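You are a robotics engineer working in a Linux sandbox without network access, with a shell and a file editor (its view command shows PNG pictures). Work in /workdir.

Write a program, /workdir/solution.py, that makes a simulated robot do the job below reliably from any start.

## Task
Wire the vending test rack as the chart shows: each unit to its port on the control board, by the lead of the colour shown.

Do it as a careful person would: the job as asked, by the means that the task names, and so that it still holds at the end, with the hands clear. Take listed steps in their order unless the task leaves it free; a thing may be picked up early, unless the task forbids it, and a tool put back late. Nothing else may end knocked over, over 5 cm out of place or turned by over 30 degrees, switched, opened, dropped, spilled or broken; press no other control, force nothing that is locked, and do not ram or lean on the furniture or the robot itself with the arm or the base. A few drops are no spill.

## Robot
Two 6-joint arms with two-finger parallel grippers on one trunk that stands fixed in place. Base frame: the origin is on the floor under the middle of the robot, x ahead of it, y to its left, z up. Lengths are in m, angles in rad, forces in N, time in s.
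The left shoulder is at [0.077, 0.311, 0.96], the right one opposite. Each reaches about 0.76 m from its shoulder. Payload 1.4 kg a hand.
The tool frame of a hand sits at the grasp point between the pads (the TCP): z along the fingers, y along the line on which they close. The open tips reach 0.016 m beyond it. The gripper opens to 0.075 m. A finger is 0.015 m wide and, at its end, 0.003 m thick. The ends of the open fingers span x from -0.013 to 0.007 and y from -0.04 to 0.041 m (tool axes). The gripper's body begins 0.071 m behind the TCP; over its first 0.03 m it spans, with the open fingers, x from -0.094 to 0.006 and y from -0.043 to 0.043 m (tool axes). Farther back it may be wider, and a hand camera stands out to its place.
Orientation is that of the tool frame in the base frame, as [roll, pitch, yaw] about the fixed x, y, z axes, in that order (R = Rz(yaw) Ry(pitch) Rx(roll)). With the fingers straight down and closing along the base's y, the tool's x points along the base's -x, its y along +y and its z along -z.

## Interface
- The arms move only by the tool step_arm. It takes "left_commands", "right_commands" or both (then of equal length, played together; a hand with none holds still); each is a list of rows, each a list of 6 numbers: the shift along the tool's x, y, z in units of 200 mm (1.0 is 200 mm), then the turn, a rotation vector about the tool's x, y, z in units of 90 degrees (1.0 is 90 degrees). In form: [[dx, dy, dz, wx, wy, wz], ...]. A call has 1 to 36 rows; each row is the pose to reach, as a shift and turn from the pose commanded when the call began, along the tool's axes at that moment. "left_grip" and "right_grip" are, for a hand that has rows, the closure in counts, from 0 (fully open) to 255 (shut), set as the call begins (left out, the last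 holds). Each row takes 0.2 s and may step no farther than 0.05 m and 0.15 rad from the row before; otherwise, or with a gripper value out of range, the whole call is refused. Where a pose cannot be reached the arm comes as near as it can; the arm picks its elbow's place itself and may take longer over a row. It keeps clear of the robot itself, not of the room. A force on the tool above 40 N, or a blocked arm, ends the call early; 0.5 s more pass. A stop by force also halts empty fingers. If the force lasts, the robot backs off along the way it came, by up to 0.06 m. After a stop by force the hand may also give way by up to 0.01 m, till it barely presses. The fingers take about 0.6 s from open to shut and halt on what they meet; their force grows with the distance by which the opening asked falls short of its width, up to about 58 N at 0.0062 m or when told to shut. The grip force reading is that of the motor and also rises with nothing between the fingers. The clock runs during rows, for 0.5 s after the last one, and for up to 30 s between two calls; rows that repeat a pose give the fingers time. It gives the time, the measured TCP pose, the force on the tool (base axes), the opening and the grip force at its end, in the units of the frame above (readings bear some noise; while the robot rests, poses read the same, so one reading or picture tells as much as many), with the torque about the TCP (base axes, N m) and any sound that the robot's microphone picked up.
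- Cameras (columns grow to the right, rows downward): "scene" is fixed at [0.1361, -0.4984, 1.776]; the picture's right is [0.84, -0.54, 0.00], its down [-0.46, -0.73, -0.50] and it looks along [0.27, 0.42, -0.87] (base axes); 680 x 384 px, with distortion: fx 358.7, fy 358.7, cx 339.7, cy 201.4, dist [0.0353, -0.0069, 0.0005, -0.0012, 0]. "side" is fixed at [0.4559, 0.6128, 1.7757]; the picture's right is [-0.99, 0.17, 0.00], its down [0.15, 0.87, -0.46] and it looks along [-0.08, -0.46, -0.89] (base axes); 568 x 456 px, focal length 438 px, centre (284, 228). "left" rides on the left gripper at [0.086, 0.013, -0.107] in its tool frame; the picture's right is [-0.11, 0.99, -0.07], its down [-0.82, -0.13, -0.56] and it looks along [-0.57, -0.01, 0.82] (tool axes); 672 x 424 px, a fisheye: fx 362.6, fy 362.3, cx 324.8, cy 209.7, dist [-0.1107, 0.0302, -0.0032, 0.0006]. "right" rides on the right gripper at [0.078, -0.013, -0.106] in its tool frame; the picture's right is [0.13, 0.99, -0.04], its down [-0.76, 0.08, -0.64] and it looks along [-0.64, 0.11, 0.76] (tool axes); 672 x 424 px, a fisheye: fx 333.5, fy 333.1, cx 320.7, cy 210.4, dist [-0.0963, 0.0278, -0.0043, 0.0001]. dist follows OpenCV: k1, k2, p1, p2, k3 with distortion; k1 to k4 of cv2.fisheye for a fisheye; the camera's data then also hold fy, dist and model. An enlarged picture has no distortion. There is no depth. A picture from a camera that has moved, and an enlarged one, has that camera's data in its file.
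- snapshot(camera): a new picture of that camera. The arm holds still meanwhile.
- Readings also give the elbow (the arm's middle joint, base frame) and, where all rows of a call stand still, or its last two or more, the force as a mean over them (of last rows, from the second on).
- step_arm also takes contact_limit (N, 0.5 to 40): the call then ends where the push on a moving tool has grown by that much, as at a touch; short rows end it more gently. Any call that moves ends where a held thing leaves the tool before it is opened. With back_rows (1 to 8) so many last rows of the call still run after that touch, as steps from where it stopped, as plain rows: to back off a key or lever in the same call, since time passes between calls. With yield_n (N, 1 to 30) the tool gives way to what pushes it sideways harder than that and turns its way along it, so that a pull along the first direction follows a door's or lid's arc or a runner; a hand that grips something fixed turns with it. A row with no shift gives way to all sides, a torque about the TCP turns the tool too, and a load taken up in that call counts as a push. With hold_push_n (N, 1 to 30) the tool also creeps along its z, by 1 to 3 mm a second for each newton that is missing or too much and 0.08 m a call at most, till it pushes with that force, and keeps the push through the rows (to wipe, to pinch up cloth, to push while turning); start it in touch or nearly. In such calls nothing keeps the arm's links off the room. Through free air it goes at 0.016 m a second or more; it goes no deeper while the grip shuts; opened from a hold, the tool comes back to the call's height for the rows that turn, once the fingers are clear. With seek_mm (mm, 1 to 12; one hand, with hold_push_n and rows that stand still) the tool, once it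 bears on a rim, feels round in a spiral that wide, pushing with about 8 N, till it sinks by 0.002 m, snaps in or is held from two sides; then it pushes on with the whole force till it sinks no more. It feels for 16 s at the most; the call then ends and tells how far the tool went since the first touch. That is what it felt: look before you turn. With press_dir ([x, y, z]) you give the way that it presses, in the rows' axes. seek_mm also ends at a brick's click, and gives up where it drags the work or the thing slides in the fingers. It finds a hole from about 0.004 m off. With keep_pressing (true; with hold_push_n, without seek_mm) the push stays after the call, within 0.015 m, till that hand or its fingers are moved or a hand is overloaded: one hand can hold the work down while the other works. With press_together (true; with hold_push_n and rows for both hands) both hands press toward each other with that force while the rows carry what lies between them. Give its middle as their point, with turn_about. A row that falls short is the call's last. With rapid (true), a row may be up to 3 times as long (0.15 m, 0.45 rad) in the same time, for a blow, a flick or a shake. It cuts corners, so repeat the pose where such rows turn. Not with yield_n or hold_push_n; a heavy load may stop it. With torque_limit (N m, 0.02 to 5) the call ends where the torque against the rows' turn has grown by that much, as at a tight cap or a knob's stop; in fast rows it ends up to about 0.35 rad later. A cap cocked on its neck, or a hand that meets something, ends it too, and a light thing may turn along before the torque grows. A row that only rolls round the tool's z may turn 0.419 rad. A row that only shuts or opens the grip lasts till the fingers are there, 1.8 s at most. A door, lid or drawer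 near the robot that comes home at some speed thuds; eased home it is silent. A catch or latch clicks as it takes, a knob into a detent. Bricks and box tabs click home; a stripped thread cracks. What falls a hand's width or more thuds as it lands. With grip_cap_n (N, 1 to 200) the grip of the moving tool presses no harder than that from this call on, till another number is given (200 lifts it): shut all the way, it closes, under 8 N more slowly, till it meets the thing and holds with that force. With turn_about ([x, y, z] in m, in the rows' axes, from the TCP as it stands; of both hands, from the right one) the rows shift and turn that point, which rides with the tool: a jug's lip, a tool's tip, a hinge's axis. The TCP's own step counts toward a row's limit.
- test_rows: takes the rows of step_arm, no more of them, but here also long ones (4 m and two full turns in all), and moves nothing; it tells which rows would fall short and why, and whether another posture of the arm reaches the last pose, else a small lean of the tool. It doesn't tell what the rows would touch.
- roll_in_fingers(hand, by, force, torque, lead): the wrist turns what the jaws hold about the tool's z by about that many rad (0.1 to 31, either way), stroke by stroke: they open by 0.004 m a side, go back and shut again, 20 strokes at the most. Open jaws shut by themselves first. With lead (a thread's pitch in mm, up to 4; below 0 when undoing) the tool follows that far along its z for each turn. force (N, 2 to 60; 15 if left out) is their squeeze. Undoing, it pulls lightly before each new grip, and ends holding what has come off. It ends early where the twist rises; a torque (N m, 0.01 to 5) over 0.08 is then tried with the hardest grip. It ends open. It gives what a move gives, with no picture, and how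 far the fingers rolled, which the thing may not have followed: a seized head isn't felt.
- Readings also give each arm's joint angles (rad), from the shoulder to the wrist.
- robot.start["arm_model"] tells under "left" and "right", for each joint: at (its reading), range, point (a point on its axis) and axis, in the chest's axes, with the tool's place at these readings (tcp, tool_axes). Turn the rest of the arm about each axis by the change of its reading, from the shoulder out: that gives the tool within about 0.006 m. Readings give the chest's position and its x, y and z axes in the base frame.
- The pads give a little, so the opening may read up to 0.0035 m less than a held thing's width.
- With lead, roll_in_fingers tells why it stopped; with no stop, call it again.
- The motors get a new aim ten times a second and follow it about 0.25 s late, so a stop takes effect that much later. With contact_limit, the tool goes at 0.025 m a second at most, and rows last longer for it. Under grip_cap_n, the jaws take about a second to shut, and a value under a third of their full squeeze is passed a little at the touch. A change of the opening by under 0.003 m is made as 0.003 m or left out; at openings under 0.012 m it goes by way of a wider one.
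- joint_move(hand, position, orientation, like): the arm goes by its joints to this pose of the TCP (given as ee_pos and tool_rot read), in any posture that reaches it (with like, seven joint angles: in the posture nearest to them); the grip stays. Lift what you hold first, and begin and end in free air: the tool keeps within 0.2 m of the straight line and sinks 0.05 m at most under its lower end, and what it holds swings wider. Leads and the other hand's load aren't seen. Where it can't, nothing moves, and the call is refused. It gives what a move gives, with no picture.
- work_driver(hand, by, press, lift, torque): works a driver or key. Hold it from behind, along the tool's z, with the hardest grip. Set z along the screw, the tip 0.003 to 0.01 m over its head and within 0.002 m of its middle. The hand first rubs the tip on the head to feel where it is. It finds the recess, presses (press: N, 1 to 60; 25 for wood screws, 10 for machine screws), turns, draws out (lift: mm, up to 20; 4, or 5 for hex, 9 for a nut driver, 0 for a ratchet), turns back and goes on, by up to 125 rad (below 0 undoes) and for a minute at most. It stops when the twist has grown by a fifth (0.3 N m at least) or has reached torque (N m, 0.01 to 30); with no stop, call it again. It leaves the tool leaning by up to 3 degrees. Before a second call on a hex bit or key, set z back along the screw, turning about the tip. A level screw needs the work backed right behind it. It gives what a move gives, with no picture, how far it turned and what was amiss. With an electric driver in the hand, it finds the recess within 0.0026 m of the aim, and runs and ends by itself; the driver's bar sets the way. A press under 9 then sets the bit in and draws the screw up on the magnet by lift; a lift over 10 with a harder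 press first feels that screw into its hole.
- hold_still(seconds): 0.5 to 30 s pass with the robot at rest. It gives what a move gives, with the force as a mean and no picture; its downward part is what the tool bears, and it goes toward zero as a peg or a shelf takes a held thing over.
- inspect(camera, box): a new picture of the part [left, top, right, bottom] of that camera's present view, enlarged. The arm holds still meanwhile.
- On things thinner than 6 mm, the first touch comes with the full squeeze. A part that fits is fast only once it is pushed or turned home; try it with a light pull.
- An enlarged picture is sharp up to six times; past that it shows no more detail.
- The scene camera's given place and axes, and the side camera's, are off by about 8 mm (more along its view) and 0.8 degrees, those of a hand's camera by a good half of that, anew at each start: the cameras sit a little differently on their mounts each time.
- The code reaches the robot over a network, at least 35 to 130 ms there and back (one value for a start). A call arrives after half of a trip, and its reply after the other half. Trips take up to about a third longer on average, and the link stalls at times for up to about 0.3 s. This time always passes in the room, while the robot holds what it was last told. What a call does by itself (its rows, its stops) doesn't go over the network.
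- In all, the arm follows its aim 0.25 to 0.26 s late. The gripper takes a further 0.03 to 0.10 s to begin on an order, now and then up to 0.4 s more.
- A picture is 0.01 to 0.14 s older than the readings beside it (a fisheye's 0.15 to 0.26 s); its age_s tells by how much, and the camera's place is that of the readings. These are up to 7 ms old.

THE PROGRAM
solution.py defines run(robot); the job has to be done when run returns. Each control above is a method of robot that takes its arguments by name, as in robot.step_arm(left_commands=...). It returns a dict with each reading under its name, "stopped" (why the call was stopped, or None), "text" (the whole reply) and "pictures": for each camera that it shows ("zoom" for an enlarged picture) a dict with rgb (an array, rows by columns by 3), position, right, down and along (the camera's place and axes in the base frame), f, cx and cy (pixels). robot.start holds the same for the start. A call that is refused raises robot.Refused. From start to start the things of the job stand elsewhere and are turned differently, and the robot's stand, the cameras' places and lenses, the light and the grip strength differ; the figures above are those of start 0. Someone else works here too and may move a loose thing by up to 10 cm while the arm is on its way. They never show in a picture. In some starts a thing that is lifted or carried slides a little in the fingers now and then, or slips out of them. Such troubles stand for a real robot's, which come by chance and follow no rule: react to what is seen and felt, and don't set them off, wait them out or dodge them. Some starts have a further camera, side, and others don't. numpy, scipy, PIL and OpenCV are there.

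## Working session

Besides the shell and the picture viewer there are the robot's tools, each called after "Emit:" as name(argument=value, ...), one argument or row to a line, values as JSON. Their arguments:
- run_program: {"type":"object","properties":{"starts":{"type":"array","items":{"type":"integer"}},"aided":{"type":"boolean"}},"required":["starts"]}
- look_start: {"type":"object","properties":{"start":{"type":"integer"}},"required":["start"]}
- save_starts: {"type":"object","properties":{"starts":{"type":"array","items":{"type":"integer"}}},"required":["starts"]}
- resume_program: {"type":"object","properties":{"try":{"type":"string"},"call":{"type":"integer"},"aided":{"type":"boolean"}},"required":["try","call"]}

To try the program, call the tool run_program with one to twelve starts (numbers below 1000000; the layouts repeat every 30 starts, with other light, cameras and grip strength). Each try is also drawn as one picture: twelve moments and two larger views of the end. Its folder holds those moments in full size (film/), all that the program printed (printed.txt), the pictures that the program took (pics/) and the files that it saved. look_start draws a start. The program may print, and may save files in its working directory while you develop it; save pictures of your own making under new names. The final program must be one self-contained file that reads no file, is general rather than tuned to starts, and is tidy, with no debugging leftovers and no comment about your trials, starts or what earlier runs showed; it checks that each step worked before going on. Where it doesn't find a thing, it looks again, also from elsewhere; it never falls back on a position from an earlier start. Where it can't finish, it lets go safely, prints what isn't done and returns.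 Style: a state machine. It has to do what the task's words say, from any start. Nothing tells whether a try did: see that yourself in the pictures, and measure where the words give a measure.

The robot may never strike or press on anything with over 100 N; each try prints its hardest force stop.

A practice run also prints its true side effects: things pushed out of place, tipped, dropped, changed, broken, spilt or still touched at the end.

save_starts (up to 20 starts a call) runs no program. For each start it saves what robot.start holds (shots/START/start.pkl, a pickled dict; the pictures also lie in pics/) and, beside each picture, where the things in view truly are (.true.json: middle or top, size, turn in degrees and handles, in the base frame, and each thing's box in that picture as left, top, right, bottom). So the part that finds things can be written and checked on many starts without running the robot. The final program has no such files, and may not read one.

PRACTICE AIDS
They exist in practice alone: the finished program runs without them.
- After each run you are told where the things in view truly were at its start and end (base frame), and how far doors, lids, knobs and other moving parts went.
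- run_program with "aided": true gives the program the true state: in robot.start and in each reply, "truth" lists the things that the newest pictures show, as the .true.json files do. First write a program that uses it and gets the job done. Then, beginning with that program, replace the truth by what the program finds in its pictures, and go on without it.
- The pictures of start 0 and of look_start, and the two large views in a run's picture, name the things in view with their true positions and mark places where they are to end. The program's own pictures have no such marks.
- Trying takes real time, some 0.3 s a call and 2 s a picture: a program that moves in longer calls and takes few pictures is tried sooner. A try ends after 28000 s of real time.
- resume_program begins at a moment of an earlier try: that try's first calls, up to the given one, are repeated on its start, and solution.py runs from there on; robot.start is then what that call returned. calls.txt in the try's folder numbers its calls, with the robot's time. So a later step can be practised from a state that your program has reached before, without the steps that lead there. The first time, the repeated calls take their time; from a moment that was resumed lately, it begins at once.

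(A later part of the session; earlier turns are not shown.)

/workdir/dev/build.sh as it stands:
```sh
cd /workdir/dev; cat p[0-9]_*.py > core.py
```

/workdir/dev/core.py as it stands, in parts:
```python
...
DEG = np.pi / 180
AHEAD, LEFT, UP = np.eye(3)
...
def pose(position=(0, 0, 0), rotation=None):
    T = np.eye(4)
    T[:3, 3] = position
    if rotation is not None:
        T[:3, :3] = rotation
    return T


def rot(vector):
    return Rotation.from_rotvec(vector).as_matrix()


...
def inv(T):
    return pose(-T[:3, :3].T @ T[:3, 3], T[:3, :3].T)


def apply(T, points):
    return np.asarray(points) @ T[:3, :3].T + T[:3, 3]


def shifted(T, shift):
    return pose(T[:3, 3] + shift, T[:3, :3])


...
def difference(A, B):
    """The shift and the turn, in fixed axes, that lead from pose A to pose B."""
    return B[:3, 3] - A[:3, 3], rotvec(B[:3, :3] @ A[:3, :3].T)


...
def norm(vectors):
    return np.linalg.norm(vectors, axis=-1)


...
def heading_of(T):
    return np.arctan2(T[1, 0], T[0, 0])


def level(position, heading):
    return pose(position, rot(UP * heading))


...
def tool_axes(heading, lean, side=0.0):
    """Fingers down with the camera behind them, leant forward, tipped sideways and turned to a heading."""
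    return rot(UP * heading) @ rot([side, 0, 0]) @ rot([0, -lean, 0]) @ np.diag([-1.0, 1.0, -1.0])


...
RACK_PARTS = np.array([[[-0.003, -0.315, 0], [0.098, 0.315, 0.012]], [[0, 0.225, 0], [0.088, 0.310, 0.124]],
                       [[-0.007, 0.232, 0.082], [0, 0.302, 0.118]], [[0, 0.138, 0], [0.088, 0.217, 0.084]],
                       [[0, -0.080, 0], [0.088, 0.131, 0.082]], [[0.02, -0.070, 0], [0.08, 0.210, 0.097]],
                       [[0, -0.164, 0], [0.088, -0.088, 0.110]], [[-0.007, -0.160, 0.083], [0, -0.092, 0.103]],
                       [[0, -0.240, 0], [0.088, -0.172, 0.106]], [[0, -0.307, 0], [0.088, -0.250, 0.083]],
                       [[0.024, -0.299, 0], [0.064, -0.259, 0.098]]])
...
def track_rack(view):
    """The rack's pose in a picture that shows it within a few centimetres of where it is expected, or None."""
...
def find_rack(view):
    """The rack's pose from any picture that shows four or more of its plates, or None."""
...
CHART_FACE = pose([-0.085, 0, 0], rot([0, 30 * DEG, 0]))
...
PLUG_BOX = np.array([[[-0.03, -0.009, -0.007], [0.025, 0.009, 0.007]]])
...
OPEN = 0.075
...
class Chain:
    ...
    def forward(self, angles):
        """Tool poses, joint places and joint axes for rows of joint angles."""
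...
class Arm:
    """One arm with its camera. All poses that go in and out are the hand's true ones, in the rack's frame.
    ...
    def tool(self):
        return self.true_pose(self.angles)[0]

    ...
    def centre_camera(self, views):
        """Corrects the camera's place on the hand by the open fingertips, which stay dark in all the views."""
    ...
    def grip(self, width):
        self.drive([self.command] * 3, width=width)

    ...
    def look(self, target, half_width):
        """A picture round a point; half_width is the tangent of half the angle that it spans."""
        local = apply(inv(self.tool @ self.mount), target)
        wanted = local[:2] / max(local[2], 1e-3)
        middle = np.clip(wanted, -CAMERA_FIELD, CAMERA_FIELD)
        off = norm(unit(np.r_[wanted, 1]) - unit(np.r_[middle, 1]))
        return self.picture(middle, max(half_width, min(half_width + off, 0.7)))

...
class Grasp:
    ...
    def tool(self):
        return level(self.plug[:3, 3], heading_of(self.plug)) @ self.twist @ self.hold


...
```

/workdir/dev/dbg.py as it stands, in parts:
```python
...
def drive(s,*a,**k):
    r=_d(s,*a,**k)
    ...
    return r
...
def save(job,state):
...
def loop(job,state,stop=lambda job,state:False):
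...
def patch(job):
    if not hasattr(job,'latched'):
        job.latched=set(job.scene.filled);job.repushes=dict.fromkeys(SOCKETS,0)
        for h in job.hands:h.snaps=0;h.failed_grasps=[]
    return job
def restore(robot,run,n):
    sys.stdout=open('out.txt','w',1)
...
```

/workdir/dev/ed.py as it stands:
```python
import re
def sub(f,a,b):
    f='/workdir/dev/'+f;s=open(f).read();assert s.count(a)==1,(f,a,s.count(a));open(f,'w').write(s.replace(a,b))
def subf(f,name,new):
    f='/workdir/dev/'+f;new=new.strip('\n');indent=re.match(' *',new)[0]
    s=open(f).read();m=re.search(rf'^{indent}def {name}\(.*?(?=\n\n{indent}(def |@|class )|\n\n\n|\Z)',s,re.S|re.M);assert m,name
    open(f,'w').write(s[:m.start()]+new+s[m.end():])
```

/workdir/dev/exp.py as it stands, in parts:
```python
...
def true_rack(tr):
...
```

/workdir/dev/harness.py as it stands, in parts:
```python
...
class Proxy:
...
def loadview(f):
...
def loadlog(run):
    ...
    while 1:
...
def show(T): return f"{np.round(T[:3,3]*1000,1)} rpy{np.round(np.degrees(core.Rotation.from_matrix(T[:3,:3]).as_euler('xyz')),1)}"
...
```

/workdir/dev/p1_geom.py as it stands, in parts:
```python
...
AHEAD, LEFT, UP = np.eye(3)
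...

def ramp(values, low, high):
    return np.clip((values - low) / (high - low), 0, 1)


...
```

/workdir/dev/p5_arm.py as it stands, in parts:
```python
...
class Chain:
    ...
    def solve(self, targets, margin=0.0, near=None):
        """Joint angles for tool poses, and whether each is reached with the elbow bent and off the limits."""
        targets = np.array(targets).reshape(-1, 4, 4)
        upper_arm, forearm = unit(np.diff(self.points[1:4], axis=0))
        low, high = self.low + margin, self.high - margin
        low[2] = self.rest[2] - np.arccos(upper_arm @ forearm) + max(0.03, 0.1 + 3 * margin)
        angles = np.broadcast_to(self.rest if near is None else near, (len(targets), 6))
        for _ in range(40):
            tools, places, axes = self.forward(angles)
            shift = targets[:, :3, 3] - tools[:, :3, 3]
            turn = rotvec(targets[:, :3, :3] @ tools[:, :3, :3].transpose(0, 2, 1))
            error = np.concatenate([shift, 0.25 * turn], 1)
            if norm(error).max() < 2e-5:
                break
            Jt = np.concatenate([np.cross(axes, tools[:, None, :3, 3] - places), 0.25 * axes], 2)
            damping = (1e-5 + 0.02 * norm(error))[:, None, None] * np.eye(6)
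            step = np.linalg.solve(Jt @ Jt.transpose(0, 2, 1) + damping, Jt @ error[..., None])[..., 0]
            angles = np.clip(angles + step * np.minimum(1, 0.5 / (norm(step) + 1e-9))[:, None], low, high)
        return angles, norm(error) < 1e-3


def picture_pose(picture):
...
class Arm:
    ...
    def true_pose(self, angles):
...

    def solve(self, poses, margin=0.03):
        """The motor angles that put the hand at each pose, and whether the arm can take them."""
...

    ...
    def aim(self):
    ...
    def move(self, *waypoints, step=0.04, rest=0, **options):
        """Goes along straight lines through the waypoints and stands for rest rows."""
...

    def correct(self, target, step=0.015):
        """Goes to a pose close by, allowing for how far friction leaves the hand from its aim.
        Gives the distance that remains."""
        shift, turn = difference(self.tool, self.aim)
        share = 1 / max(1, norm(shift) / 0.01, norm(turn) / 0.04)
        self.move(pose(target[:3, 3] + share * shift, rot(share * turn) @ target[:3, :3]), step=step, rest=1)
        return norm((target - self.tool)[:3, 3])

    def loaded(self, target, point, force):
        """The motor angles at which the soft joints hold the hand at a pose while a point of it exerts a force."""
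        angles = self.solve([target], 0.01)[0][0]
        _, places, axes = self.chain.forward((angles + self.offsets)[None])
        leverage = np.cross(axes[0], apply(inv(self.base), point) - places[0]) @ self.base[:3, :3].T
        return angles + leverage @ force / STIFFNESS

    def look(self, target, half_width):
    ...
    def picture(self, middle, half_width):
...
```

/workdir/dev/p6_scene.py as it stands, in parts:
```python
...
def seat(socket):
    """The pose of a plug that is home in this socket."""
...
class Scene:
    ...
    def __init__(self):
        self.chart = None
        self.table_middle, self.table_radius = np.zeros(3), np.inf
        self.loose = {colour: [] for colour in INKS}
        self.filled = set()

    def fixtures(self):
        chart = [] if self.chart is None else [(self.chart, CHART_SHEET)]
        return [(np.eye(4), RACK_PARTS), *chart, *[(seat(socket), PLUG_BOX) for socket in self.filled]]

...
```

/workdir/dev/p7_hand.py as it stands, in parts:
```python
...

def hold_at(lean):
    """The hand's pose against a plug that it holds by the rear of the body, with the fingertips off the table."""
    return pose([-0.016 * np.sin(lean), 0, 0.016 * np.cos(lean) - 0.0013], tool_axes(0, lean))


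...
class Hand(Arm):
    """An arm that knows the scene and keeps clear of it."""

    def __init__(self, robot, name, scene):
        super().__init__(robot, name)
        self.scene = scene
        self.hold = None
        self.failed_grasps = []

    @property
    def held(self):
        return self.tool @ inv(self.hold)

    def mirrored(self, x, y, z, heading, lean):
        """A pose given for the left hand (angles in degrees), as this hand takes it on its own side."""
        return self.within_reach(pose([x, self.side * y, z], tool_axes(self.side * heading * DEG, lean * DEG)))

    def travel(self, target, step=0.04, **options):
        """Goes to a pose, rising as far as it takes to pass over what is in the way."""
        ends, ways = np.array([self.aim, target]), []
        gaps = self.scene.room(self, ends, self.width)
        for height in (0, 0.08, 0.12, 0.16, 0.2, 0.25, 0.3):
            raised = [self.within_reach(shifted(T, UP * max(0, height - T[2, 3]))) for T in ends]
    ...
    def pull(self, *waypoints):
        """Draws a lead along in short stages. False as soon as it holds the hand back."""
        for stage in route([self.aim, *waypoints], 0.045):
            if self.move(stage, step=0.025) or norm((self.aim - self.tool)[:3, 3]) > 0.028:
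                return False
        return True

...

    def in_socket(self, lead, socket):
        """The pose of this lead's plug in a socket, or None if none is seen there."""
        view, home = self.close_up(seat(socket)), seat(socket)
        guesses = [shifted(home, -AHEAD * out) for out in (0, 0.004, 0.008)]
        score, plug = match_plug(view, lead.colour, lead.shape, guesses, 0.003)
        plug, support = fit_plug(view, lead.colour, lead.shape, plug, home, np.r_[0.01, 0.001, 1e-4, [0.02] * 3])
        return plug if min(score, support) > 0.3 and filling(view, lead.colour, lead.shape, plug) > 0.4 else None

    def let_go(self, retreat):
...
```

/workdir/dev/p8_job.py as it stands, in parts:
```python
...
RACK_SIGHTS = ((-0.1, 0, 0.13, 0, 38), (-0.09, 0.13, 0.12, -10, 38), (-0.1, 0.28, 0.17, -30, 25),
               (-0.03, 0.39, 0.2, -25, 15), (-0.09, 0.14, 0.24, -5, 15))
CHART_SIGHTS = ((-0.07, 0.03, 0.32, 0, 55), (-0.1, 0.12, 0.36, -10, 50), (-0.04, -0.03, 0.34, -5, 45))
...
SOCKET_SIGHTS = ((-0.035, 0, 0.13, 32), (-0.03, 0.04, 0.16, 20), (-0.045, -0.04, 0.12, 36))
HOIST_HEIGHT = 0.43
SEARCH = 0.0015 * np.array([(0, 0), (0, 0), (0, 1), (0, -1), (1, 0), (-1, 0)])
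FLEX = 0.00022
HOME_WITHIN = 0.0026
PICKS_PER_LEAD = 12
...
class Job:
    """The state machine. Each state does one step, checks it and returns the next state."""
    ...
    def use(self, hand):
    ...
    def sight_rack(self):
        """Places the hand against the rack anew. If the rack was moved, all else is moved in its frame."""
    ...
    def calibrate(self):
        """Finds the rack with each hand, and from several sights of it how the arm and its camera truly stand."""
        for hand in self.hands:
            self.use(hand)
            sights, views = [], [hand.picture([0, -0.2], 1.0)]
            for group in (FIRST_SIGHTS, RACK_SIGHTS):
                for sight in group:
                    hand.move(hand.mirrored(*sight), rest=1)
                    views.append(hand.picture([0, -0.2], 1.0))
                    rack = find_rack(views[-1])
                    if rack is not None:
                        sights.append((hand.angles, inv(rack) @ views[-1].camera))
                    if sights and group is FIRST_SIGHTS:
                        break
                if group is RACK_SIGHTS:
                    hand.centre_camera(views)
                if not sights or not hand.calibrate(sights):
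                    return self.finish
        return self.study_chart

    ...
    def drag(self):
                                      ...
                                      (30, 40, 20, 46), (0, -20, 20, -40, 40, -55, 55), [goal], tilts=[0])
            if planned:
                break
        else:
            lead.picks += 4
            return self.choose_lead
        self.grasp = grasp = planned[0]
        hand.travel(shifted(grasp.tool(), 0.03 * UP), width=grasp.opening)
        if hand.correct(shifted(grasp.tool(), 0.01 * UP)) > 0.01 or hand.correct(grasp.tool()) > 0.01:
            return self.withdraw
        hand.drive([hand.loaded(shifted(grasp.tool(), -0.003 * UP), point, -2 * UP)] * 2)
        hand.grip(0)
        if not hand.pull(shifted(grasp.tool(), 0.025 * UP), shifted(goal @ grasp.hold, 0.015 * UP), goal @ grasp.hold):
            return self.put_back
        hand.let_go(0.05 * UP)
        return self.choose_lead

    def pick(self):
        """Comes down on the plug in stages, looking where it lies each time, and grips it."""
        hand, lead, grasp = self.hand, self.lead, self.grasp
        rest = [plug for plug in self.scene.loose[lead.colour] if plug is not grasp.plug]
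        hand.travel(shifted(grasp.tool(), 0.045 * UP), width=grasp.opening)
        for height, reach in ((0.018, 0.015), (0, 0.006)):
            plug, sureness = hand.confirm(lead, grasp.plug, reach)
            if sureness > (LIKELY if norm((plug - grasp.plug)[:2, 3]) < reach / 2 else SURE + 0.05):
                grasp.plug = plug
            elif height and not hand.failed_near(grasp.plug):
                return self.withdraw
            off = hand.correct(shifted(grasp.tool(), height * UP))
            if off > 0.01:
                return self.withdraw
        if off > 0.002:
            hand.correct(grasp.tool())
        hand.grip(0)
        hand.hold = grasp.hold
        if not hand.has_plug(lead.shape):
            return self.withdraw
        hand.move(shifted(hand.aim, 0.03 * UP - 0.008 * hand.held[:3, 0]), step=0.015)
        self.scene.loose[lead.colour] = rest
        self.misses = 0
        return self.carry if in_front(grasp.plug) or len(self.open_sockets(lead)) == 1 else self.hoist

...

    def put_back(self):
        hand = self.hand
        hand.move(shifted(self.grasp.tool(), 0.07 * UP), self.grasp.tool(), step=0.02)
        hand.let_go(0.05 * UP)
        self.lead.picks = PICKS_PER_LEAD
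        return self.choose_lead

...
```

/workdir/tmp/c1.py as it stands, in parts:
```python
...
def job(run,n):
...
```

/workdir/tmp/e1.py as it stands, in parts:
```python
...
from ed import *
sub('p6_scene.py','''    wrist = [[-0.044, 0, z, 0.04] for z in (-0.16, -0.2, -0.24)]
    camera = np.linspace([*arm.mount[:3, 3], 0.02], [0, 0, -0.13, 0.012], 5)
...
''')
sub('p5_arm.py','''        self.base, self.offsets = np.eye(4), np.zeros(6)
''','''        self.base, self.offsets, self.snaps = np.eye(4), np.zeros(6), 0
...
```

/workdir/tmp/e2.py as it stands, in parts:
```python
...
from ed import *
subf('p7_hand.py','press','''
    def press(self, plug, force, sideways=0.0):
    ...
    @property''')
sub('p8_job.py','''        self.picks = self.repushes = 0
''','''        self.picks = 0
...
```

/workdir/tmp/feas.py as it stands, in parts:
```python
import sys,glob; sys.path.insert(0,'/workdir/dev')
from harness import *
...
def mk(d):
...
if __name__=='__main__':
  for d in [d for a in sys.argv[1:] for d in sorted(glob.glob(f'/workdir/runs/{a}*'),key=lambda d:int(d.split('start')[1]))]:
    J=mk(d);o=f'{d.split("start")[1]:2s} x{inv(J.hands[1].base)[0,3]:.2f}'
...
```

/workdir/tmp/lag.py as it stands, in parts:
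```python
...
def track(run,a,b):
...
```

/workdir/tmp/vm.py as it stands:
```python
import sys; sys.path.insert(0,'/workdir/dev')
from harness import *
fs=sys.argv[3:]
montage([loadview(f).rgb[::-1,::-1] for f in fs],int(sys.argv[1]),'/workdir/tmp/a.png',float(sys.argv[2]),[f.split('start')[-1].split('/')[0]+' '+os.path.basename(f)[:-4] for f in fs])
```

View /workdir/tmp/a.png

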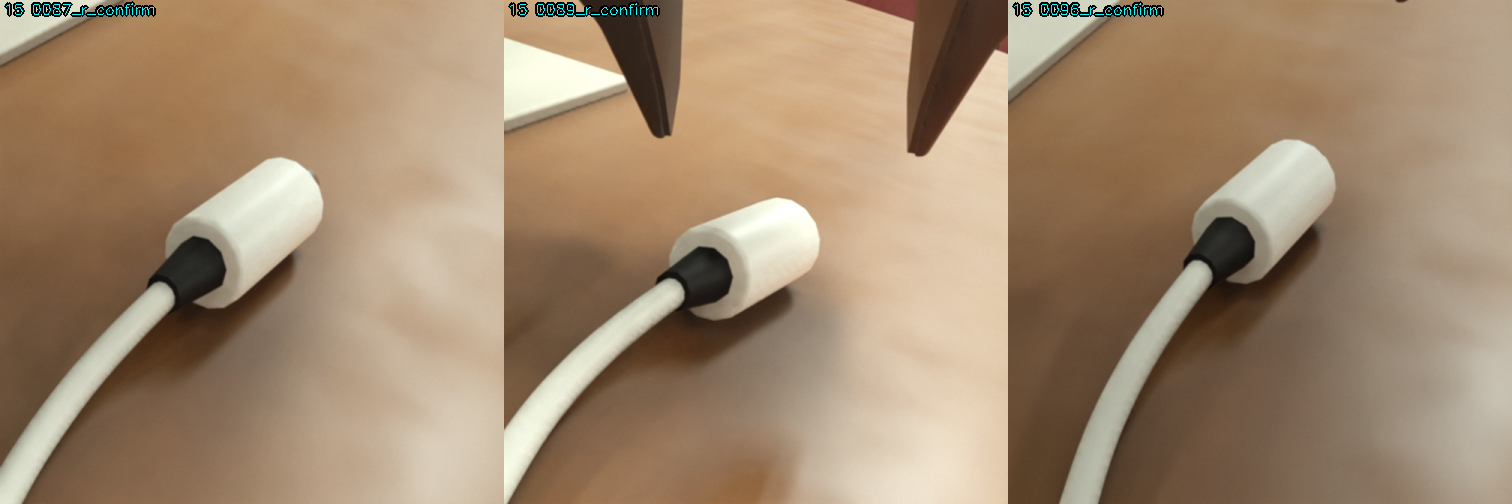

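```bash
cd /workdir && cat > tmp/ct.py <<'E'
import sys; sys.path.insert(0,'/workdir/tmp')
from lag import *
import re
for d in sorted(glob.glob('/workdir/runs/02[35]_*')):
    run=d.split('/')[-1];L=[re.match(r'\[(\d+)\] t=\d+ rt=\d+ (\w+) (\w+)',l) for l in open(d+'/out.txt')];L=[m for m in L if m]
    for m,m2 in zip(L,L[1:]):
        if m[2] in('PICK','DRAG') and m[3] in('white','yellow'):
            for n,J,h,k,q0 in track(run,int(m[1]),min(int(m2[1]),int(m[1])+5)):
                lag=(h.aim-h.tool)[:3,3]*1e3
                if norm(lag)>10 and h.tool[0,3]>0.05 and h.width>.02:
                    T=inv(h.tool);P=[[.088,-.307,.083],[.057,-.292,.098],[.088,-.24,.106]] if h.side<0 else [[.088,.31,.124],[0,.31,.124]]
                    _,pl,ax=h.chain.forward(h.angles[None]+h.offsets)
                    print(run[2:],n,np.round(h.tool[:3,3]*1e3),'lag',np.round(lag),np.round((h.command-h.angles)*STIFFNESS,1),np.round(apply(T,P)*1e3).astype(int).tolist(),'j3-6',np.round(apply(h.base,pl[0,2:])*1e3).astype(int).tolist())
E
python tmp/ct.py
```

```text
3_start0 277 [ 244. -210.   29.] lag [-12.   5. -20.] [ 0.8  2.1 -0.6  0.4 -0.1 -0. ] [[27, -108, -156], [40, -96, -189], [30, -38, -169]] j3-6 [[-150, -292, 292], [89, -238, 230], [169, -220, 215], [173, -225, 163]]
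3_start0 284 [ 229. -281.   76.] lag [ -6.  -2. -13.] [-0.1  0.   3.3 -0.2  0.1  0. ] [[52, -100, -88], [67, -103, -122], [77, -43, -121]] j3-6 [[-150, -312, 306], [99, -274, 298], [176, -262, 267], [170, -275, 216]]
3_start0 286 [ 225. -281.   35.] lag [-14.   6. -16.] [ 0.9  1.1  0.6  0.4 -0.1 -0.1] [[21, -89, -116], [35, -92, -150], [45, -32, -150]] j3-6 [[-150, -310, 306], [93, -271, 255], [171, -258, 225], [165, -272, 174]]
3_start0 288 [ 225. -276.   25.] lag [-22.   7. -27.] [ 1.   2.2  0.6  0.6 -0.2 -0.2] [[13, -89, -122], [28, -92, -157], [37, -32, -156]] j3-6 [[-149, -308, 299], [95, -268, 245], [172, -255, 215], [166, -269, 164]]
3_start8 197 [ 232. -243.   54.] lag [ -3.  -2. -26.] [-0.2  3.   2.  -0.5  0.  -0.1] [[96, -13, -127], [109, 13, -151], [77, 55, -121]] j3-6 [[-127, -315, 313], [122, -301, 275], [200, -297, 245], [192, -286, 194]]
3_start8 199 [ 234. -245.   52.] lag [ -9.  -3. -67.] [-0.2  8.1  4.2 -1.2  0.  -0.2] [[96, -13, -130], [109, 13, -153], [78, 55, -123]] j3-6 [[-126, -315, 310], [123, -302, 273], [202, -298, 244], [193, -288, 193]]
5_start15 86 [ 231. -324.   78.] lag [ -6.  -1. -16.] [ 0.   0.3  3.6 -0.2  0.  -0. ] [[90, 37, -107], [97, 52, -140], [57, 96, -126]] j3-6 [[-165, -300, 300], [87, -303, 291], [169, -304, 270], [169, -306, 217]]
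5_start15 88 [ 237. -323.   38.] lag [ -8.  -0. -12.] [ 0.2 -0.   2.5  0.   0.1 -0.1] [[67, 28, -138], [74, 43, -172], [34, 87, -158]] j3-6 [[-157, -300, 270], [95, -303, 251], [176, -303, 231], [176, -305, 178]]
5_start15 90 [ 239. -323.   33.] lag [-14.   0. -25.] [ 0.3  1.2  2.8  0.1  0.1 -0.1] [[63, 26, -145], [69, 42, -178], [29, 86, -164]] j3-6 [[-157, -300, 272], [94, -302, 244], [175, -303, 225], [176, -305, 172]]
5_start3 53 [215. 373.   6.] lag [ -8.  -1. -13.] [-0.1  0.9  0.9  0.1  0.   0. ] [[12, -44, -179], [74, -31, -240]] j3-6 [[-152, 288, 300], [81, 348, 221], [159, 368, 199], [158, 365, 146]]
5_start3 72 [236. 435.  18.] lag [ -5.   1. -10.] [-0.3 -0.   2.3 -0.1 -0.  -0. ] [[17, -75, -207], [78, -63, -269]] j3-6 [[-145, 301, 239], [96, 372, 223], [175, 396, 207], [177, 398, 155]]
```

```bash
cd /workdir && cat > tmp/ch.py <<'E'
import sys; sys.path.insert(0,'/workdir/tmp')
from feas import *
from exp import true_rack
for d in [d for a in sys.argv[1:] for d in sorted(glob.glob(f'/workdir/runs/{a}*'))]:
    J=mk(d);C=[];R=None
    for n,name,k,o,dt in loadlog(d):
        for t in o.get('truth') or []:
            if 'chart' in t['name'] and (not C or norm(np.subtract(C[-1][1]['centre'],t['centre']))>.0015):C.append((n,t))
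            if 'rack' in t['name'] and R is None:R=true_rack([t])
    M=J.scene.chart@inv(CHART_FACE)
    print(d.split('/')[-1],'seen',np.round(M[:2,3]*1e3),round(heading_of(M)/DEG,1),'true',*[(n,np.round(apply(inv(R),t['centre'])[:2]*1e3).tolist(),round(t['yaw']+90-heading_of(R)/DEG)) for n,t in C])
print(C[0])
E
python tmp/ch.py 025 023_start0 023_start29; python tmp/vm.py 2 1.1 runs/025_start15/v/*r_look_out.pkl
```

```text
025_start10 seen [259.  36.] -3.9 true (46, [257.0, 38.0], -4)
025_start11 seen [248. -16.] 4.1 true (82, [248.0, -14.0], 4)
025_start14 seen [244.  88.] 2.0 true (40, [243.0, 90.0], 2)
025_start15 seen [231. -37.] -3.5 true (33, [230.0, -34.0], -3) (66, [235.0, -40.0], -4) (68, [238.0, -45.0], -5) (70, [244.0, -51.0], -6) (86, [247.0, -52.0], -6) (88, [261.0, -53.0], -2) (90, [263.0, -53.0], -2)
025_start21 seen [244. -72.] 1.8 true (25, [242.0, -71.0], 2)
025_start26 seen [235. -57.] -3.5 true (33, [235.0, -55.0], -3)
025_start27 seen [224. -18.] -3.9 true (47, [224.0, -15.0], -3)
025_start29 seen [233. -18.] 2.3 true (47, [234.0, -17.0], 2) (65, [236.0, -30.0], 3) (66, [235.0, -35.0], 3) (86, [244.0, -120.0], 6) (88, [246.0, -120.0], 6) (90, [252.0, -121.0], 8)
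025_start3 seen [227.  27.] -3.4 true (50, [224.0, 26.0], -3)
025_start8 seen [246.  -3.] 1.2 true (46, [245.0, -3.0], 1) (96, [247.0, -3.0], 2) (97, [253.0, -2.0], 3) (98, [258.0, -1.0], 4) (99, [262.0, -0.0], 5) (101, [265.0, -0.0], 6) (102, [270.0, 1.0], 7)
025_start9 seen [228.  -9.] -0.7 true (53, [226.0, -6.0], 0)
023_start0 seen [241.  76.] 2.5 true (34, [242.0, 76.0], 3)
023_start29 seen [234. -16.] 2.3 true (206, [234.0, -17.0], 2)
(206, {'name': 'wiring chart', 'centre': [0.718, 0.006, 0.876], 'size': [0.42, 0.18, 0.266], 'yaw': -87.0, 'tilt': 0, 'foot_top_z': [0.743, 1.009]})
```

```bash
cd /workdir && sed -i "s/for run,k in .*/for run,k in (('025_start11',1),('025_start27',1),('025_start8',1)):/" tmp/cc2.py && cat >> tmp/cc2.py <<'E'
import core
_ls=core.least_squares
def ls(*a,**k):
    r=_ls(*a,**k);print(r.x*1e3,r.fun);return r
core.least_squares=ls
for s in (8,9,29,11,3,14,15,10,21,26,27):
  for k in (0,1):
    run=f'025_start{s}';J=job(run,40);h=J.hands[k];V=[loadview(f) for f in sorted(glob.glob(f'/workdir/runs/{run}/v/*_{h.name[0]}_calibrate.pkl'))]
    h.mount=h.given_mount.copy();print(s,k,end=' ');h.centre_camera(V)
print(V[0].f)
E
python tmp/cc2.py
```

```text
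8 0 [-3.0831 -2.7894  7.9541] [ 0.0245  0.1471 -0.0241 -0.145 ]
8 1 [-9.9148 -2.0199  8.6156] [-0.0224 -1.3542  0.0229  1.3877]
9 0 [ 1.408   0.64   -3.1227] [-0.0034 -0.7955  0.0032  0.7514]
9 1 [ 5.3672 -0.1334 -3.9302] [ 0.1049 -0.6934 -0.1116  0.7377]
29 0 [-2.8276  1.5284 -6.1447] [ 0.0123  0.1097 -0.0124 -0.1102]
29 1 [ 3.5933  3.4454 -4.3867] [-0.0169  1.08    0.0173 -1.107 ]
11 0 [-2.3334 -7.0019  7.6339] [-0.1714 -1.1488  0.1601  1.073 ]
11 1 [-0.9846  7.1645 -0.0769] [ 0.2307 -3.3184 -0.2418  3.4775]
3 0 [ 0.3415 -2.1957 -0.7221] [-0.0203 -0.2617  0.0192  0.2472]
3 1 [-1.9047  7.8863 -0.4132] [-0.0051  0.1559  0.0052 -0.161 ]
14 0 [-2.0909 -6.7729  8.0248] [ 0.0012  0.0626 -0.0012 -0.06  ]
14 1 [-4.4853  1.8333  2.1186] [-0.0346  0.9255  0.0363 -0.9692]
15 0 [6.0194 1.391  0.418 ] [-0.0175 -0.1254  0.0167  0.1198]
15 1 [-1.2611  3.8389 -4.1758] [-0.0431  0.6557  0.0456 -0.693 ]
10 0 [-4.5584  0.872   2.9542] [-0.0002 -0.2401  0.0002  0.2317]
10 1 [ 2.3494 -3.9932 -3.5579] [-0.0012  0.1056  0.0013 -0.1078]
21 0 [-2.0403  7.9878  6.2864] [ 0.0055 -0.3131 -0.0054  0.3045]
21 1 [  5.3697  -2.1902 -10.3543] [-0.0265  0.6791  0.0274 -0.7026]
26 0 [ 2.4923  3.136  -7.3674] [ 0.0254  0.4088 -0.0245 -0.3931]
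26 1 [ 2.8332  0.7399 -5.7898] [-0.0112  1.6694  0.0117 -1.7445]
27 0 [3.3129 1.988  1.0447] [-0.1003 -1.0676  0.0966  1.028 ]
27 1 [ 0.4317  5.5962 -2.1214] [ 0.3926 -3.9173 -0.4126  4.117 ]
334.6
```

View /workdir/tmp/a.png

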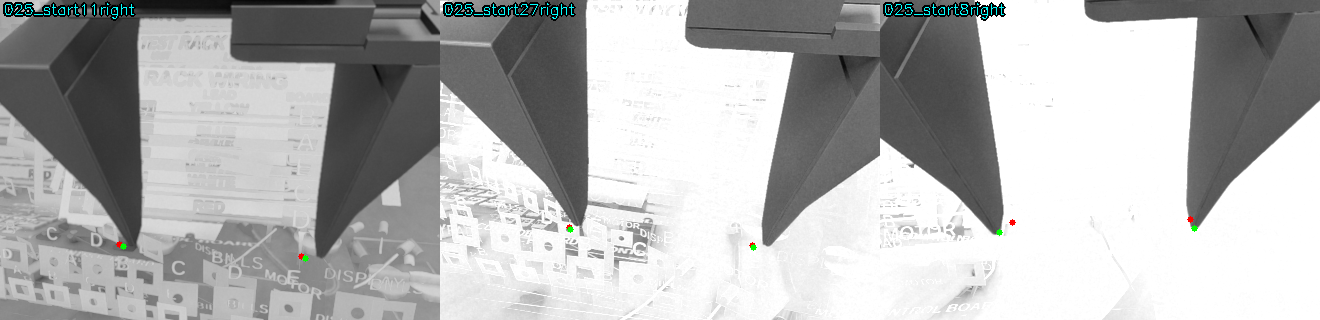

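```bash
cd /workdir && cat > tmp/e3.py <<'E'
import sys; sys.path.insert(0,'/workdir/dev')
from ed import *
sub('p8_job.py','(-0.03, 0.39, 0.2, -25, 15)','(0.04, 0.42, 0.16, 0, 15)')
sub('p8_job.py','sights, views = [], [hand.picture([0, -0.2], 1.0)]','sights, views = [], []')
sub('p5_arm.py','''            step = np.linalg.solve(Jt @ Jt.transpose(0, 2, 1) + damping, Jt @ error[..., None])[..., 0]
''','''            for _ in range(2):
                step = np.linalg.solve(Jt @ Jt.transpose(0, 2, 1) + damping, Jt @ error[..., None])[..., 0]
                Jt[np.where(step < 0, angles <= low, angles >= high)] = 0
''')
sub('p5_arm.py','''            if norm(error).max() < 2e-5:
                break
''','')
sub('p5_arm.py','''[:, None], low, high)
''','''[:, None], low, high)
            if norm(step).max() < 2e-5:
                break
''')
sub('p5_arm.py','''angles = np.broadcast_to(self.rest if near is None else near, (len(targets), 6))''','''angles = np.broadcast_to(np.clip(self.rest if near is None else near, low, high), (len(targets), 6))''')
subf('p5_arm.py','correct','''
    def correct(self, target, step=0.015):
        """Goes to a pose close by, allowing for how far friction leaves the hand from its aim."""
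        shift, turn = difference(self.tool, self.aim)
        share = 1 / max(1, norm(shift) / 0.008, norm(turn) / 0.04)
        self.move(pose(target[:3, 3] + share * shift, rot(share * turn) @ target[:3, :3]), step=step, rest=1)

    def settle(self, target, within):
        """Corrects till the hand rests this near to a pose. False if something holds it back."""
        for _ in range(3):
            self.correct(target)
            if norm((target - self.tool)[:3, 3]) < within or self.lag > 0.014:
                break
        return norm((target - self.tool)[:3, 3]) < within + 0.005
''')
sub('p5_arm.py','''    @property
    def shoulder''','''    @property
    def lag(self):
        return norm((self.aim - self.tool)[:3, 3])

    @property
    def shoulder''')
sub('p7_hand.py','norm((self.aim - self.tool)[:3, 3]) > 0.028','self.lag > 0.028')
sub('p8_job.py','''        for height, reach in ((0.018, 0.015), (0, 0.006)):''','''        for height, reach, within in ((0.018, 0.015, 0.01), (0, 0.006, 0.0022)):''')
sub('p8_job.py','''            off = hand.correct(shifted(grasp.tool(), height * UP))
            if off > 0.01:
                return self.withdraw
        if off > 0.002:
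            hand.correct(grasp.tool())
''','''            if height and not hand.solve([grasp.tool()], 0)[1][0]:
                return self.drag
            if not hand.settle(shifted(grasp.tool(), height * UP), within):
                return self.withdraw
''')
sub('p8_job.py','''        if hand.correct(shifted(grasp.tool(), 0.01 * UP)) > 0.01 or hand.correct(grasp.tool()) > 0.01:
''','''        if not hand.settle(shifted(grasp.tool(), 0.004 * UP), 0.005):
''')
E
python tmp/e3.py; sh dev/build.sh; cat > tmp/k2.py <<'E'
import sys; sys.path.insert(0,'/workdir/tmp')
from feas import *
for d in ('025_start8','023_start1','023_start6','025_start26','025_start21','023_start0'):
    J=mk('/workdir/runs/'+d);h=J.hands[1];print(d,np.round(h.shoulder,3))
    for nm,p,leans,turns in (('disp',[.071,-.207,.106],(35,45,50),[0]),('cam',[.044,-.279,.098],(25,32,40),(0,-8,-16))):
      for lean in leans:
        o=''
        for t in turns:
            S=level([.047,.28,0],t*DEG)@pose([-.047,-.28,0])
            T=S@pose(p,tool_axes(0,lean*DEG));q,ok=h.solve([T]);q2=h.loaded(T,T[:3,3],[0,0,32]);A=h.true_pose(q2)[0]
            lim=h.chain.solve(h.chain.forward(q2[None])[0],0,q2)[1][0]
            o+=f' | {t} {ok[0]:d}{lim:d} q {np.round(q[0,1:4],2)} dq {np.round((q2-q[0])[1:4],2)} lag {norm((A-T)[:3,3]):.3f}'
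        print('  ',nm,lean,o)
print(h.chain.low,h.chain.high,h.chain.rest)
E
python tmp/k2.py; cat runs/021_start6/out.txt | cut -c1-220
```

```text
025_start8 [-0.377 -0.321  0.222]
   disp 35  | 0 11 q [0.55 1.73 0.3 ] dq [-0.18 -0.13 -0.32] lag 0.217
   disp 45  | 0 11 q [ 0.48  1.94 -0.02] dq [-0.18 -0.14 -0.43] lag 0.250
   disp 50  | 0 11 q [ 0.46  2.04 -0.18] dq [-0.18 -0.14 -0.48] lag 0.264
   cam 25  | 0 11 q [0.53 1.74 0.47] dq [-0.17 -0.12 -0.2 ] lag 0.165 | -8 11 q [0.29 2.1  0.37] dq [-0.14 -0.11 -0.19] lag 0.139 | -16 11 q [0.07 2.37 0.37] dq [-0.11 -0.1  -0.17] lag 0.116
   cam 32  | 0 11 q [0.46 1.9  0.26] dq [-0.17 -0.12 -0.29] lag 0.193 | -8 11 q [0.22 2.23 0.18] dq [-0.14 -0.12 -0.27] lag 0.165 | -16 11 q [0.   2.48 0.23] dq [-0.11 -0.11 -0.24] lag 0.137
   cam 40  | 0 11 q [0.39 2.07 0.02] dq [-0.17 -0.13 -0.38] lag 0.223 | -8 11 q [ 0.17  2.38 -0.04] dq [-0.14 -0.12 -0.36] lag 0.192 | -16 11 q [-0.05  2.59  0.05] dq [-0.11 -0.11 -0.31] lag 0.156
023_start1 [-0.499 -0.345  0.224]
   disp 35  | 0 11 q [1.04 0.86 0.63] dq [-0.23 -0.14 -0.33] lag 0.267
   disp 45  | 0 11 q [0.88 1.25 0.23] dq [-0.23 -0.15 -0.44] lag 0.308
   disp 50  | 0 11 q [0.83 1.39 0.05] dq [-0.23 -0.15 -0.49] lag 0.324
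   cam 25  | 0 11 q [1.04 0.84 0.82] dq [-0.22 -0.13 -0.2 ] lag 0.209 | -8 11 q [0.69 1.48 0.54] dq [-0.19 -0.12 -0.2 ] lag 0.178 | -16 11 q [0.46 1.86 0.43] dq [-0.16 -0.11 -0.18] lag 0.149
   cam 32  | 0 11 q [0.9  1.15 0.53] dq [-0.22 -0.14 -0.29] lag 0.241 | -8 11 q [0.61 1.66 0.33] dq [-0.19 -0.13 -0.28] lag 0.206 | -16 11 q [0.4  2.   0.25] dq [-0.16 -0.12 -0.26] lag 0.173
   cam 40  | 0 11 q [0.79 1.41 0.24] dq [-0.22 -0.14 -0.39] lag 0.274 | -8 11 q [0.54 1.84 0.08] dq [-0.19 -0.13 -0.37] lag 0.236 | -16 11 q [0.34 2.14 0.04] dq [-0.16 -0.12 -0.34] lag 0.196
023_start6 [-0.447 -0.35   0.226]
   disp 35  | 0 11 q [0.8  1.31 0.41] dq [-0.21 -0.14 -0.32] lag 0.246
   disp 45  | 0 11 q [0.7  1.58 0.07] dq [-0.21 -0.14 -0.43] lag 0.282
   disp 50  | 0 11 q [ 0.67  1.69 -0.1 ] dq [-0.21 -0.15 -0.48] lag 0.297
   cam 25  | 0 11 q [0.79 1.32 0.58] dq [-0.2  -0.12 -0.2 ] lag 0.190 | -8 11 q [0.52 1.77 0.41] dq [-0.17 -0.11 -0.19] lag 0.160 | -16 11 q [0.31 2.1  0.35] dq [-0.14 -0.11 -0.17] lag 0.133
   cam 32  | 0 11 q [0.7  1.52 0.35] dq [-0.2  -0.13 -0.29] lag 0.220 | -8 11 q [0.45 1.92 0.21] dq [-0.17 -0.12 -0.28] lag 0.187 | -16 11 q [0.25 2.22 0.18] dq [-0.14 -0.11 -0.25] lag 0.155
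   cam 40  | 0 11 q [0.62 1.72 0.09] dq [-0.2  -0.14 -0.39] lag 0.251 | -8 11 q [ 0.39  2.09 -0.02] dq [-0.17 -0.13 -0.37] lag 0.214 | -16 11 q [ 0.2   2.35 -0.01] dq [-0.14 -0.12 -0.32] lag 0.176
025_start26 [-0.399 -0.281  0.211]
   disp 35  | 0 11 q [0.56 1.68 0.27] dq [-0.19 -0.13 -0.33] lag 0.222
   disp 45  | 0 11 q [ 0.47  1.91 -0.04] dq [-0.19 -0.14 -0.44] lag 0.259
   disp 50  | 0 11 q [ 0.45  2.01 -0.21] dq [-0.19 -0.14 -0.49] lag 0.274
   cam 25  | 0 11 q [0.58 1.62 0.48] dq [-0.18 -0.12 -0.2 ] lag 0.170 | -8 11 q [0.32 2.02 0.36] dq [-0.14 -0.11 -0.2 ] lag 0.145 | -16 11 q [0.07 2.33 0.32] dq [-0.11 -0.11 -0.19] lag 0.124
   cam 32  | 0 11 q [0.5  1.79 0.27] dq [-0.18 -0.13 -0.29] lag 0.200 | -8 11 q [0.24 2.16 0.17] dq [-0.14 -0.12 -0.29] lag 0.174 | -16 11 q [-0.01  2.45  0.16] dq [-0.11 -0.12 -0.27] lag 0.150
   cam 40  | 0 11 q [0.42 1.97 0.03] dq [-0.18 -0.13 -0.39] lag 0.231 | -8 11 q [ 0.18  2.32 -0.06] dq [-0.14 -0.13 -0.38] lag 0.203 | -16 11 q [-0.08  2.58 -0.03] dq [-0.11 -0.12 -0.36] lag 0.176
025_start21 [-0.494 -0.306  0.233]
   disp 35  | 0 11 q [0.96 1.03 0.61] dq [-0.23 -0.14 -0.33] lag 0.264
   disp 45  | 0 11 q [0.83 1.37 0.24] dq [-0.23 -0.15 -0.44] lag 0.303
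   disp 50  | 0 11 q [0.79 1.5  0.06] dq [-0.23 -0.15 -0.49] lag 0.319
   cam 25  | 0 11 q [0.99 0.96 0.83] dq [-0.21 -0.13 -0.2 ] lag 0.207 | -8 11 q [0.66 1.55 0.57] dq [-0.18 -0.12 -0.2 ] lag 0.176 | -16 11 q [0.43 1.94 0.45] dq [-0.15 -0.11 -0.19] lag 0.148
   cam 32  | 0 11 q [0.86 1.24 0.56] dq [-0.21 -0.13 -0.29] lag 0.238 | -8 11 q [0.59 1.73 0.35] dq [-0.18 -0.12 -0.29] lag 0.205 | -16 11 q [0.36 2.08 0.26] dq [-0.15 -0.12 -0.27] lag 0.173
   cam 40  | 0 11 q [0.76 1.48 0.27] dq [-0.21 -0.14 -0.39] lag 0.271 | -8 11 q [0.52 1.91 0.1 ] dq [-0.18 -0.13 -0.38] lag 0.234 | -16 11 q [0.31 2.23 0.04] dq [-0.15 -0.12 -0.35] lag 0.198
023_start0 [-0.403 -0.365  0.227]
   disp 35  | 0 11 q [0.67 1.56 0.38] dq [-0.2  -0.13 -0.31] lag 0.227
   disp 45  | 0 11 q [0.58 1.79 0.06] dq [-0.2  -0.14 -0.42] lag 0.261
   disp 50  | 0 11 q [ 0.56  1.89 -0.1 ] dq [-0.2  -0.14 -0.47] lag 0.274
   cam 25  | 0 11 q [0.64 1.59 0.54] dq [-0.18 -0.12 -0.2 ] lag 0.174 | -8 11 q [0.4  1.97 0.42] dq [-0.15 -0.11 -0.19] lag 0.146 | -16 11 q [0.19 2.25 0.4 ] dq [-0.12 -0.1  -0.16] lag 0.120
   cam 32  | 0 11 q [0.56 1.76 0.32] dq [-0.18 -0.12 -0.29] lag 0.203 | -8 11 q [0.33 2.11 0.23] dq [-0.15 -0.12 -0.27] lag 0.172 | -16 11 q [0.13 2.36 0.26] dq [-0.12 -0.11 -0.23] lag 0.141
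   cam 40  | 0 11 q [0.49 1.94 0.07] dq [-0.18 -0.13 -0.38] lag 0.233 | -8 11 q [0.28 2.26 0.01] dq [-0.15 -0.12 -0.36] lag 0.197 | -16 11 q [0.09 2.47 0.08] dq [-0.12 -0.11 -0.3 ] lag 0.158
[-2.5831 -1.5359  0.0349 -1.5359  0.0349 -2.0595] [3.0194 2.0595 3.0543 1.5359 3.1067 2.0595] [-0.5756  0.0843  1.6745  1.3734  1.5849 -0.5716]
[  44.4 -280.1  102.7] rpy[-179.9   15.3 -180. ] [ 3.0957 -0.3765  2.6086] 0.0394
20 None [  46.3 -279.   107.6] rpy[-179.9   16.  -179.9] [  2.4  -0.2 -19.8] [0.579, 0.03, 0.797] None 0.0394 ('[ 0.7 -0.2  2.8] rpy[-0.2 -0.3 -0. ]', array([ 0.0006, -0.2802,  0.004 ])) 0.087
28 None [  47.8 -279.8  114.6] rpy[ 180.    16.3 -180. ] [ -3.2  -1.  -24.8] [0.58, 0.031, 0.8] None 0.0394 ('[ 2.9 -1.9  6.8] rpy[-0.8 -0.5 -0.1]', array([ 0.0025, -0.2818,  0.0107])) 0.119
31 None [  48.4 -278.9  115.8] rpy[-180.    16.5 -179.8] [  0.8   0.2 -24.9] [0.58, 0.031, 0.8] None 0.0394 ('[ 3.  -1.2  7.4] rpy[-0.9 -0.6  0.1]', array([ 0.0034, -0.2812,  0.0117])) 0.132
33 stopped in row 2 (right hand): the force on the tool passed its limit at 40 N (the readings are from after the stop); the commanded pose is now the measured one [  46.1 -279.1  104.4] rpy[-179.7   15.8 -179.5] [-11.9 
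```

```bash
cd /workdir && cat > tmp/e4.py <<'E'
import sys; sys.path.insert(0,'/workdir/dev')
from ed import *
sub('p7_hand.py','''    def in_socket''','''    def heave(self, target, pull=0.0):
        """Bears more and more of the rack's weight, with a share of it as a pull toward the robot, till the hand
        has risen to this pose. False if it does not."""
        self.borne = max(14.0, self.borne - 100 * max(0, (self.tool - target)[2, 3]))
        while self.borne <= MOST_BORNE:
            if self.drive([self.loaded(target, target[:3, 3], self.borne * (UP - pull * AHEAD))] * 2):
                self.borne = 0.0
                return False
            if self.tool[2, 3] > target[2, 3] - 0.004:
                return True
            self.borne += 1.5
        return False

    def ease_down(self, height):
        """Lowers the gripped rack gently, till the hand rests at this height and bears nothing."""
        rest = self.solve([shifted(self.tool, (height - self.tool[2, 3]) * UP)], 0.01)[0][0]
        shares = np.r_[np.linspace(0.04, 0.6, 15), 0.7, 0.8, 0.9, 1]
        self.drive(self.command + shares[:, None] * (rest - self.command))
        self.drive([self.angles])
        self.borne = 0.0

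    def in_socket''')
sub('p7_hand.py','''        self.failed_grasps = []
''','''        self.failed_grasps, self.borne = [], 0.0
''')
sub('p7_hand.py','''def hold_at(''','''MOST_BORNE = 36


def hold_at(''')
sub('p8_job.py','''HOIST_HEIGHT = 0.43
''','''HOIST_HEIGHT = 0.43
# Where the rack can be gripped, and its width there: the motor's cam, and the rear of the display.
CAM, DISPLAY_REAR = ((0.044, -0.279, 0.1), 0.039), ((0.075, -0.207, 0.106), 0.069)
''')
sub('p8_job.py','''    def put_back''','''    def grip_rack(self, place, width):
        """Takes the rack from above with the right hand, as upright as it can with its elbow well bent."""
        hand = self.hands[1]
        tools = [self.scene.rack @ pose(place, tool_axes(0, lean * DEG)) for lean in range(14, 40, 3)]
        tool = tools[np.argmax(hand.solve(tools)[0][:, 2] > 1.2)]
        for aside in (0, 0.0025, -0.0025):
            target = shifted(tool, aside * LEFT)
            hand.travel(shifted(target, 0.028 * UP), width=min(OPEN, width + 0.02))
            hand.settle(shifted(target, 0.022 * UP), 0.0015)
            if hand.settle(target, 0.002):
                hand.grip(0)
                if abs(hand.width - width) < 0.005:
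                    return True
            hand.let_go(0.03 * UP)
        return False

    def put_back''')
sub('p6_scene.py','''        self.chart = None
''','''        self.rack, self.chart = np.eye(4), None
''')
sub('p6_scene.py','''        return [(np.eye(4), RACK_PARTS), *chart, *[(seat(socket), PLUG_BOX) for socket in self.filled]]''','''        return [(self.rack, RACK_PARTS), *chart, *[(self.rack @ seat(socket), PLUG_BOX) for socket in self.filled]]''')
sub('p1_geom.py','''def ramp(''','''def turn_about(point, vector):
    return pose(point, rot(vector)) @ pose(-np.array(point))


def ramp(''')
sub('dbg.py','''    return job
def restore''','''    if not hasattr(job.scene,'rack'):
        job.scene.rack=np.eye(4)
        for h in job.hands:h.borne=0.
    return job
def restore''')
E
python tmp/e4.py; sh dev/build.sh; cat > dev/exp9.py <<'E'
from dbg import *
import dbg
def rk(robot): r=robot.rack; return r and (r['centre'],r['yaw'],r.get('tilt'))
def run(robot):
    sys.stdout=open('out.txt','w',1)
    job=Job(Proxy(robot));loop(job,job.calibrate,lambda j,s:s.__name__=='choose_lead')
    h=job.use(job.hands[1]);robot=h.robot;l=job.hands[0];job.lead=job.leads[0]
    l.travel(l.mirrored(-.06,.2,.14,-10,30))
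    def see():
        r=track_rack(l.look([0,.12,.045],.8))
        if r is None:r=find_rack(l.picture([0,-.2],1.))
        return r
    r0=see()
    def st(t):
        r=find_rack(l.picture([0,-.2],1.));r=r is not None and inv(r0)@r
        print(t,show(h.tool),h.width,r is not False and (show(r),'feet lr,rf,rr',np.round(apply(r,[[.078,.28,0],[.017,-.28,0],[.078,-.28,0]])[:,2]*1e3,1)))
    d=Arm.drive
    def dr(s,*a,**k):
        r=d(s,*a,**k);print('      d %.1f'%s.borne,np.round(s.tool[:3,3]*1e3,1),'lag %.3f'%s.lag,np.round(s.force),s.width);return r
    Arm.drive=dr
    for place,w in (DISPLAY_REAR,CAM):
        h.travel(pose([-.01,-.2,.14],tool_axes(0,25*DEG)),rest=1);job.sight_rack();save(job,job.choose_lead)
        ok=job.grip_rack(place,w);st(f'grip {ok}');T=h.tool
        if not ok:continue
        if w>.05: ok=h.heave(shifted(turn_about([.008,0,0],-8*DEG*LEFT)@T,.006*UP),.15)
        else: ok=h.heave(shifted(T,.022*UP))
        st(f'heave {ok}');h.ease_down(T[2,3]);h.let_go(.04*UP);st('down')
E
echo "import sys; sys.path.insert(0,'/workdir/dev')
from exp9 import run" > solution.py
```

```text
(no output)
```

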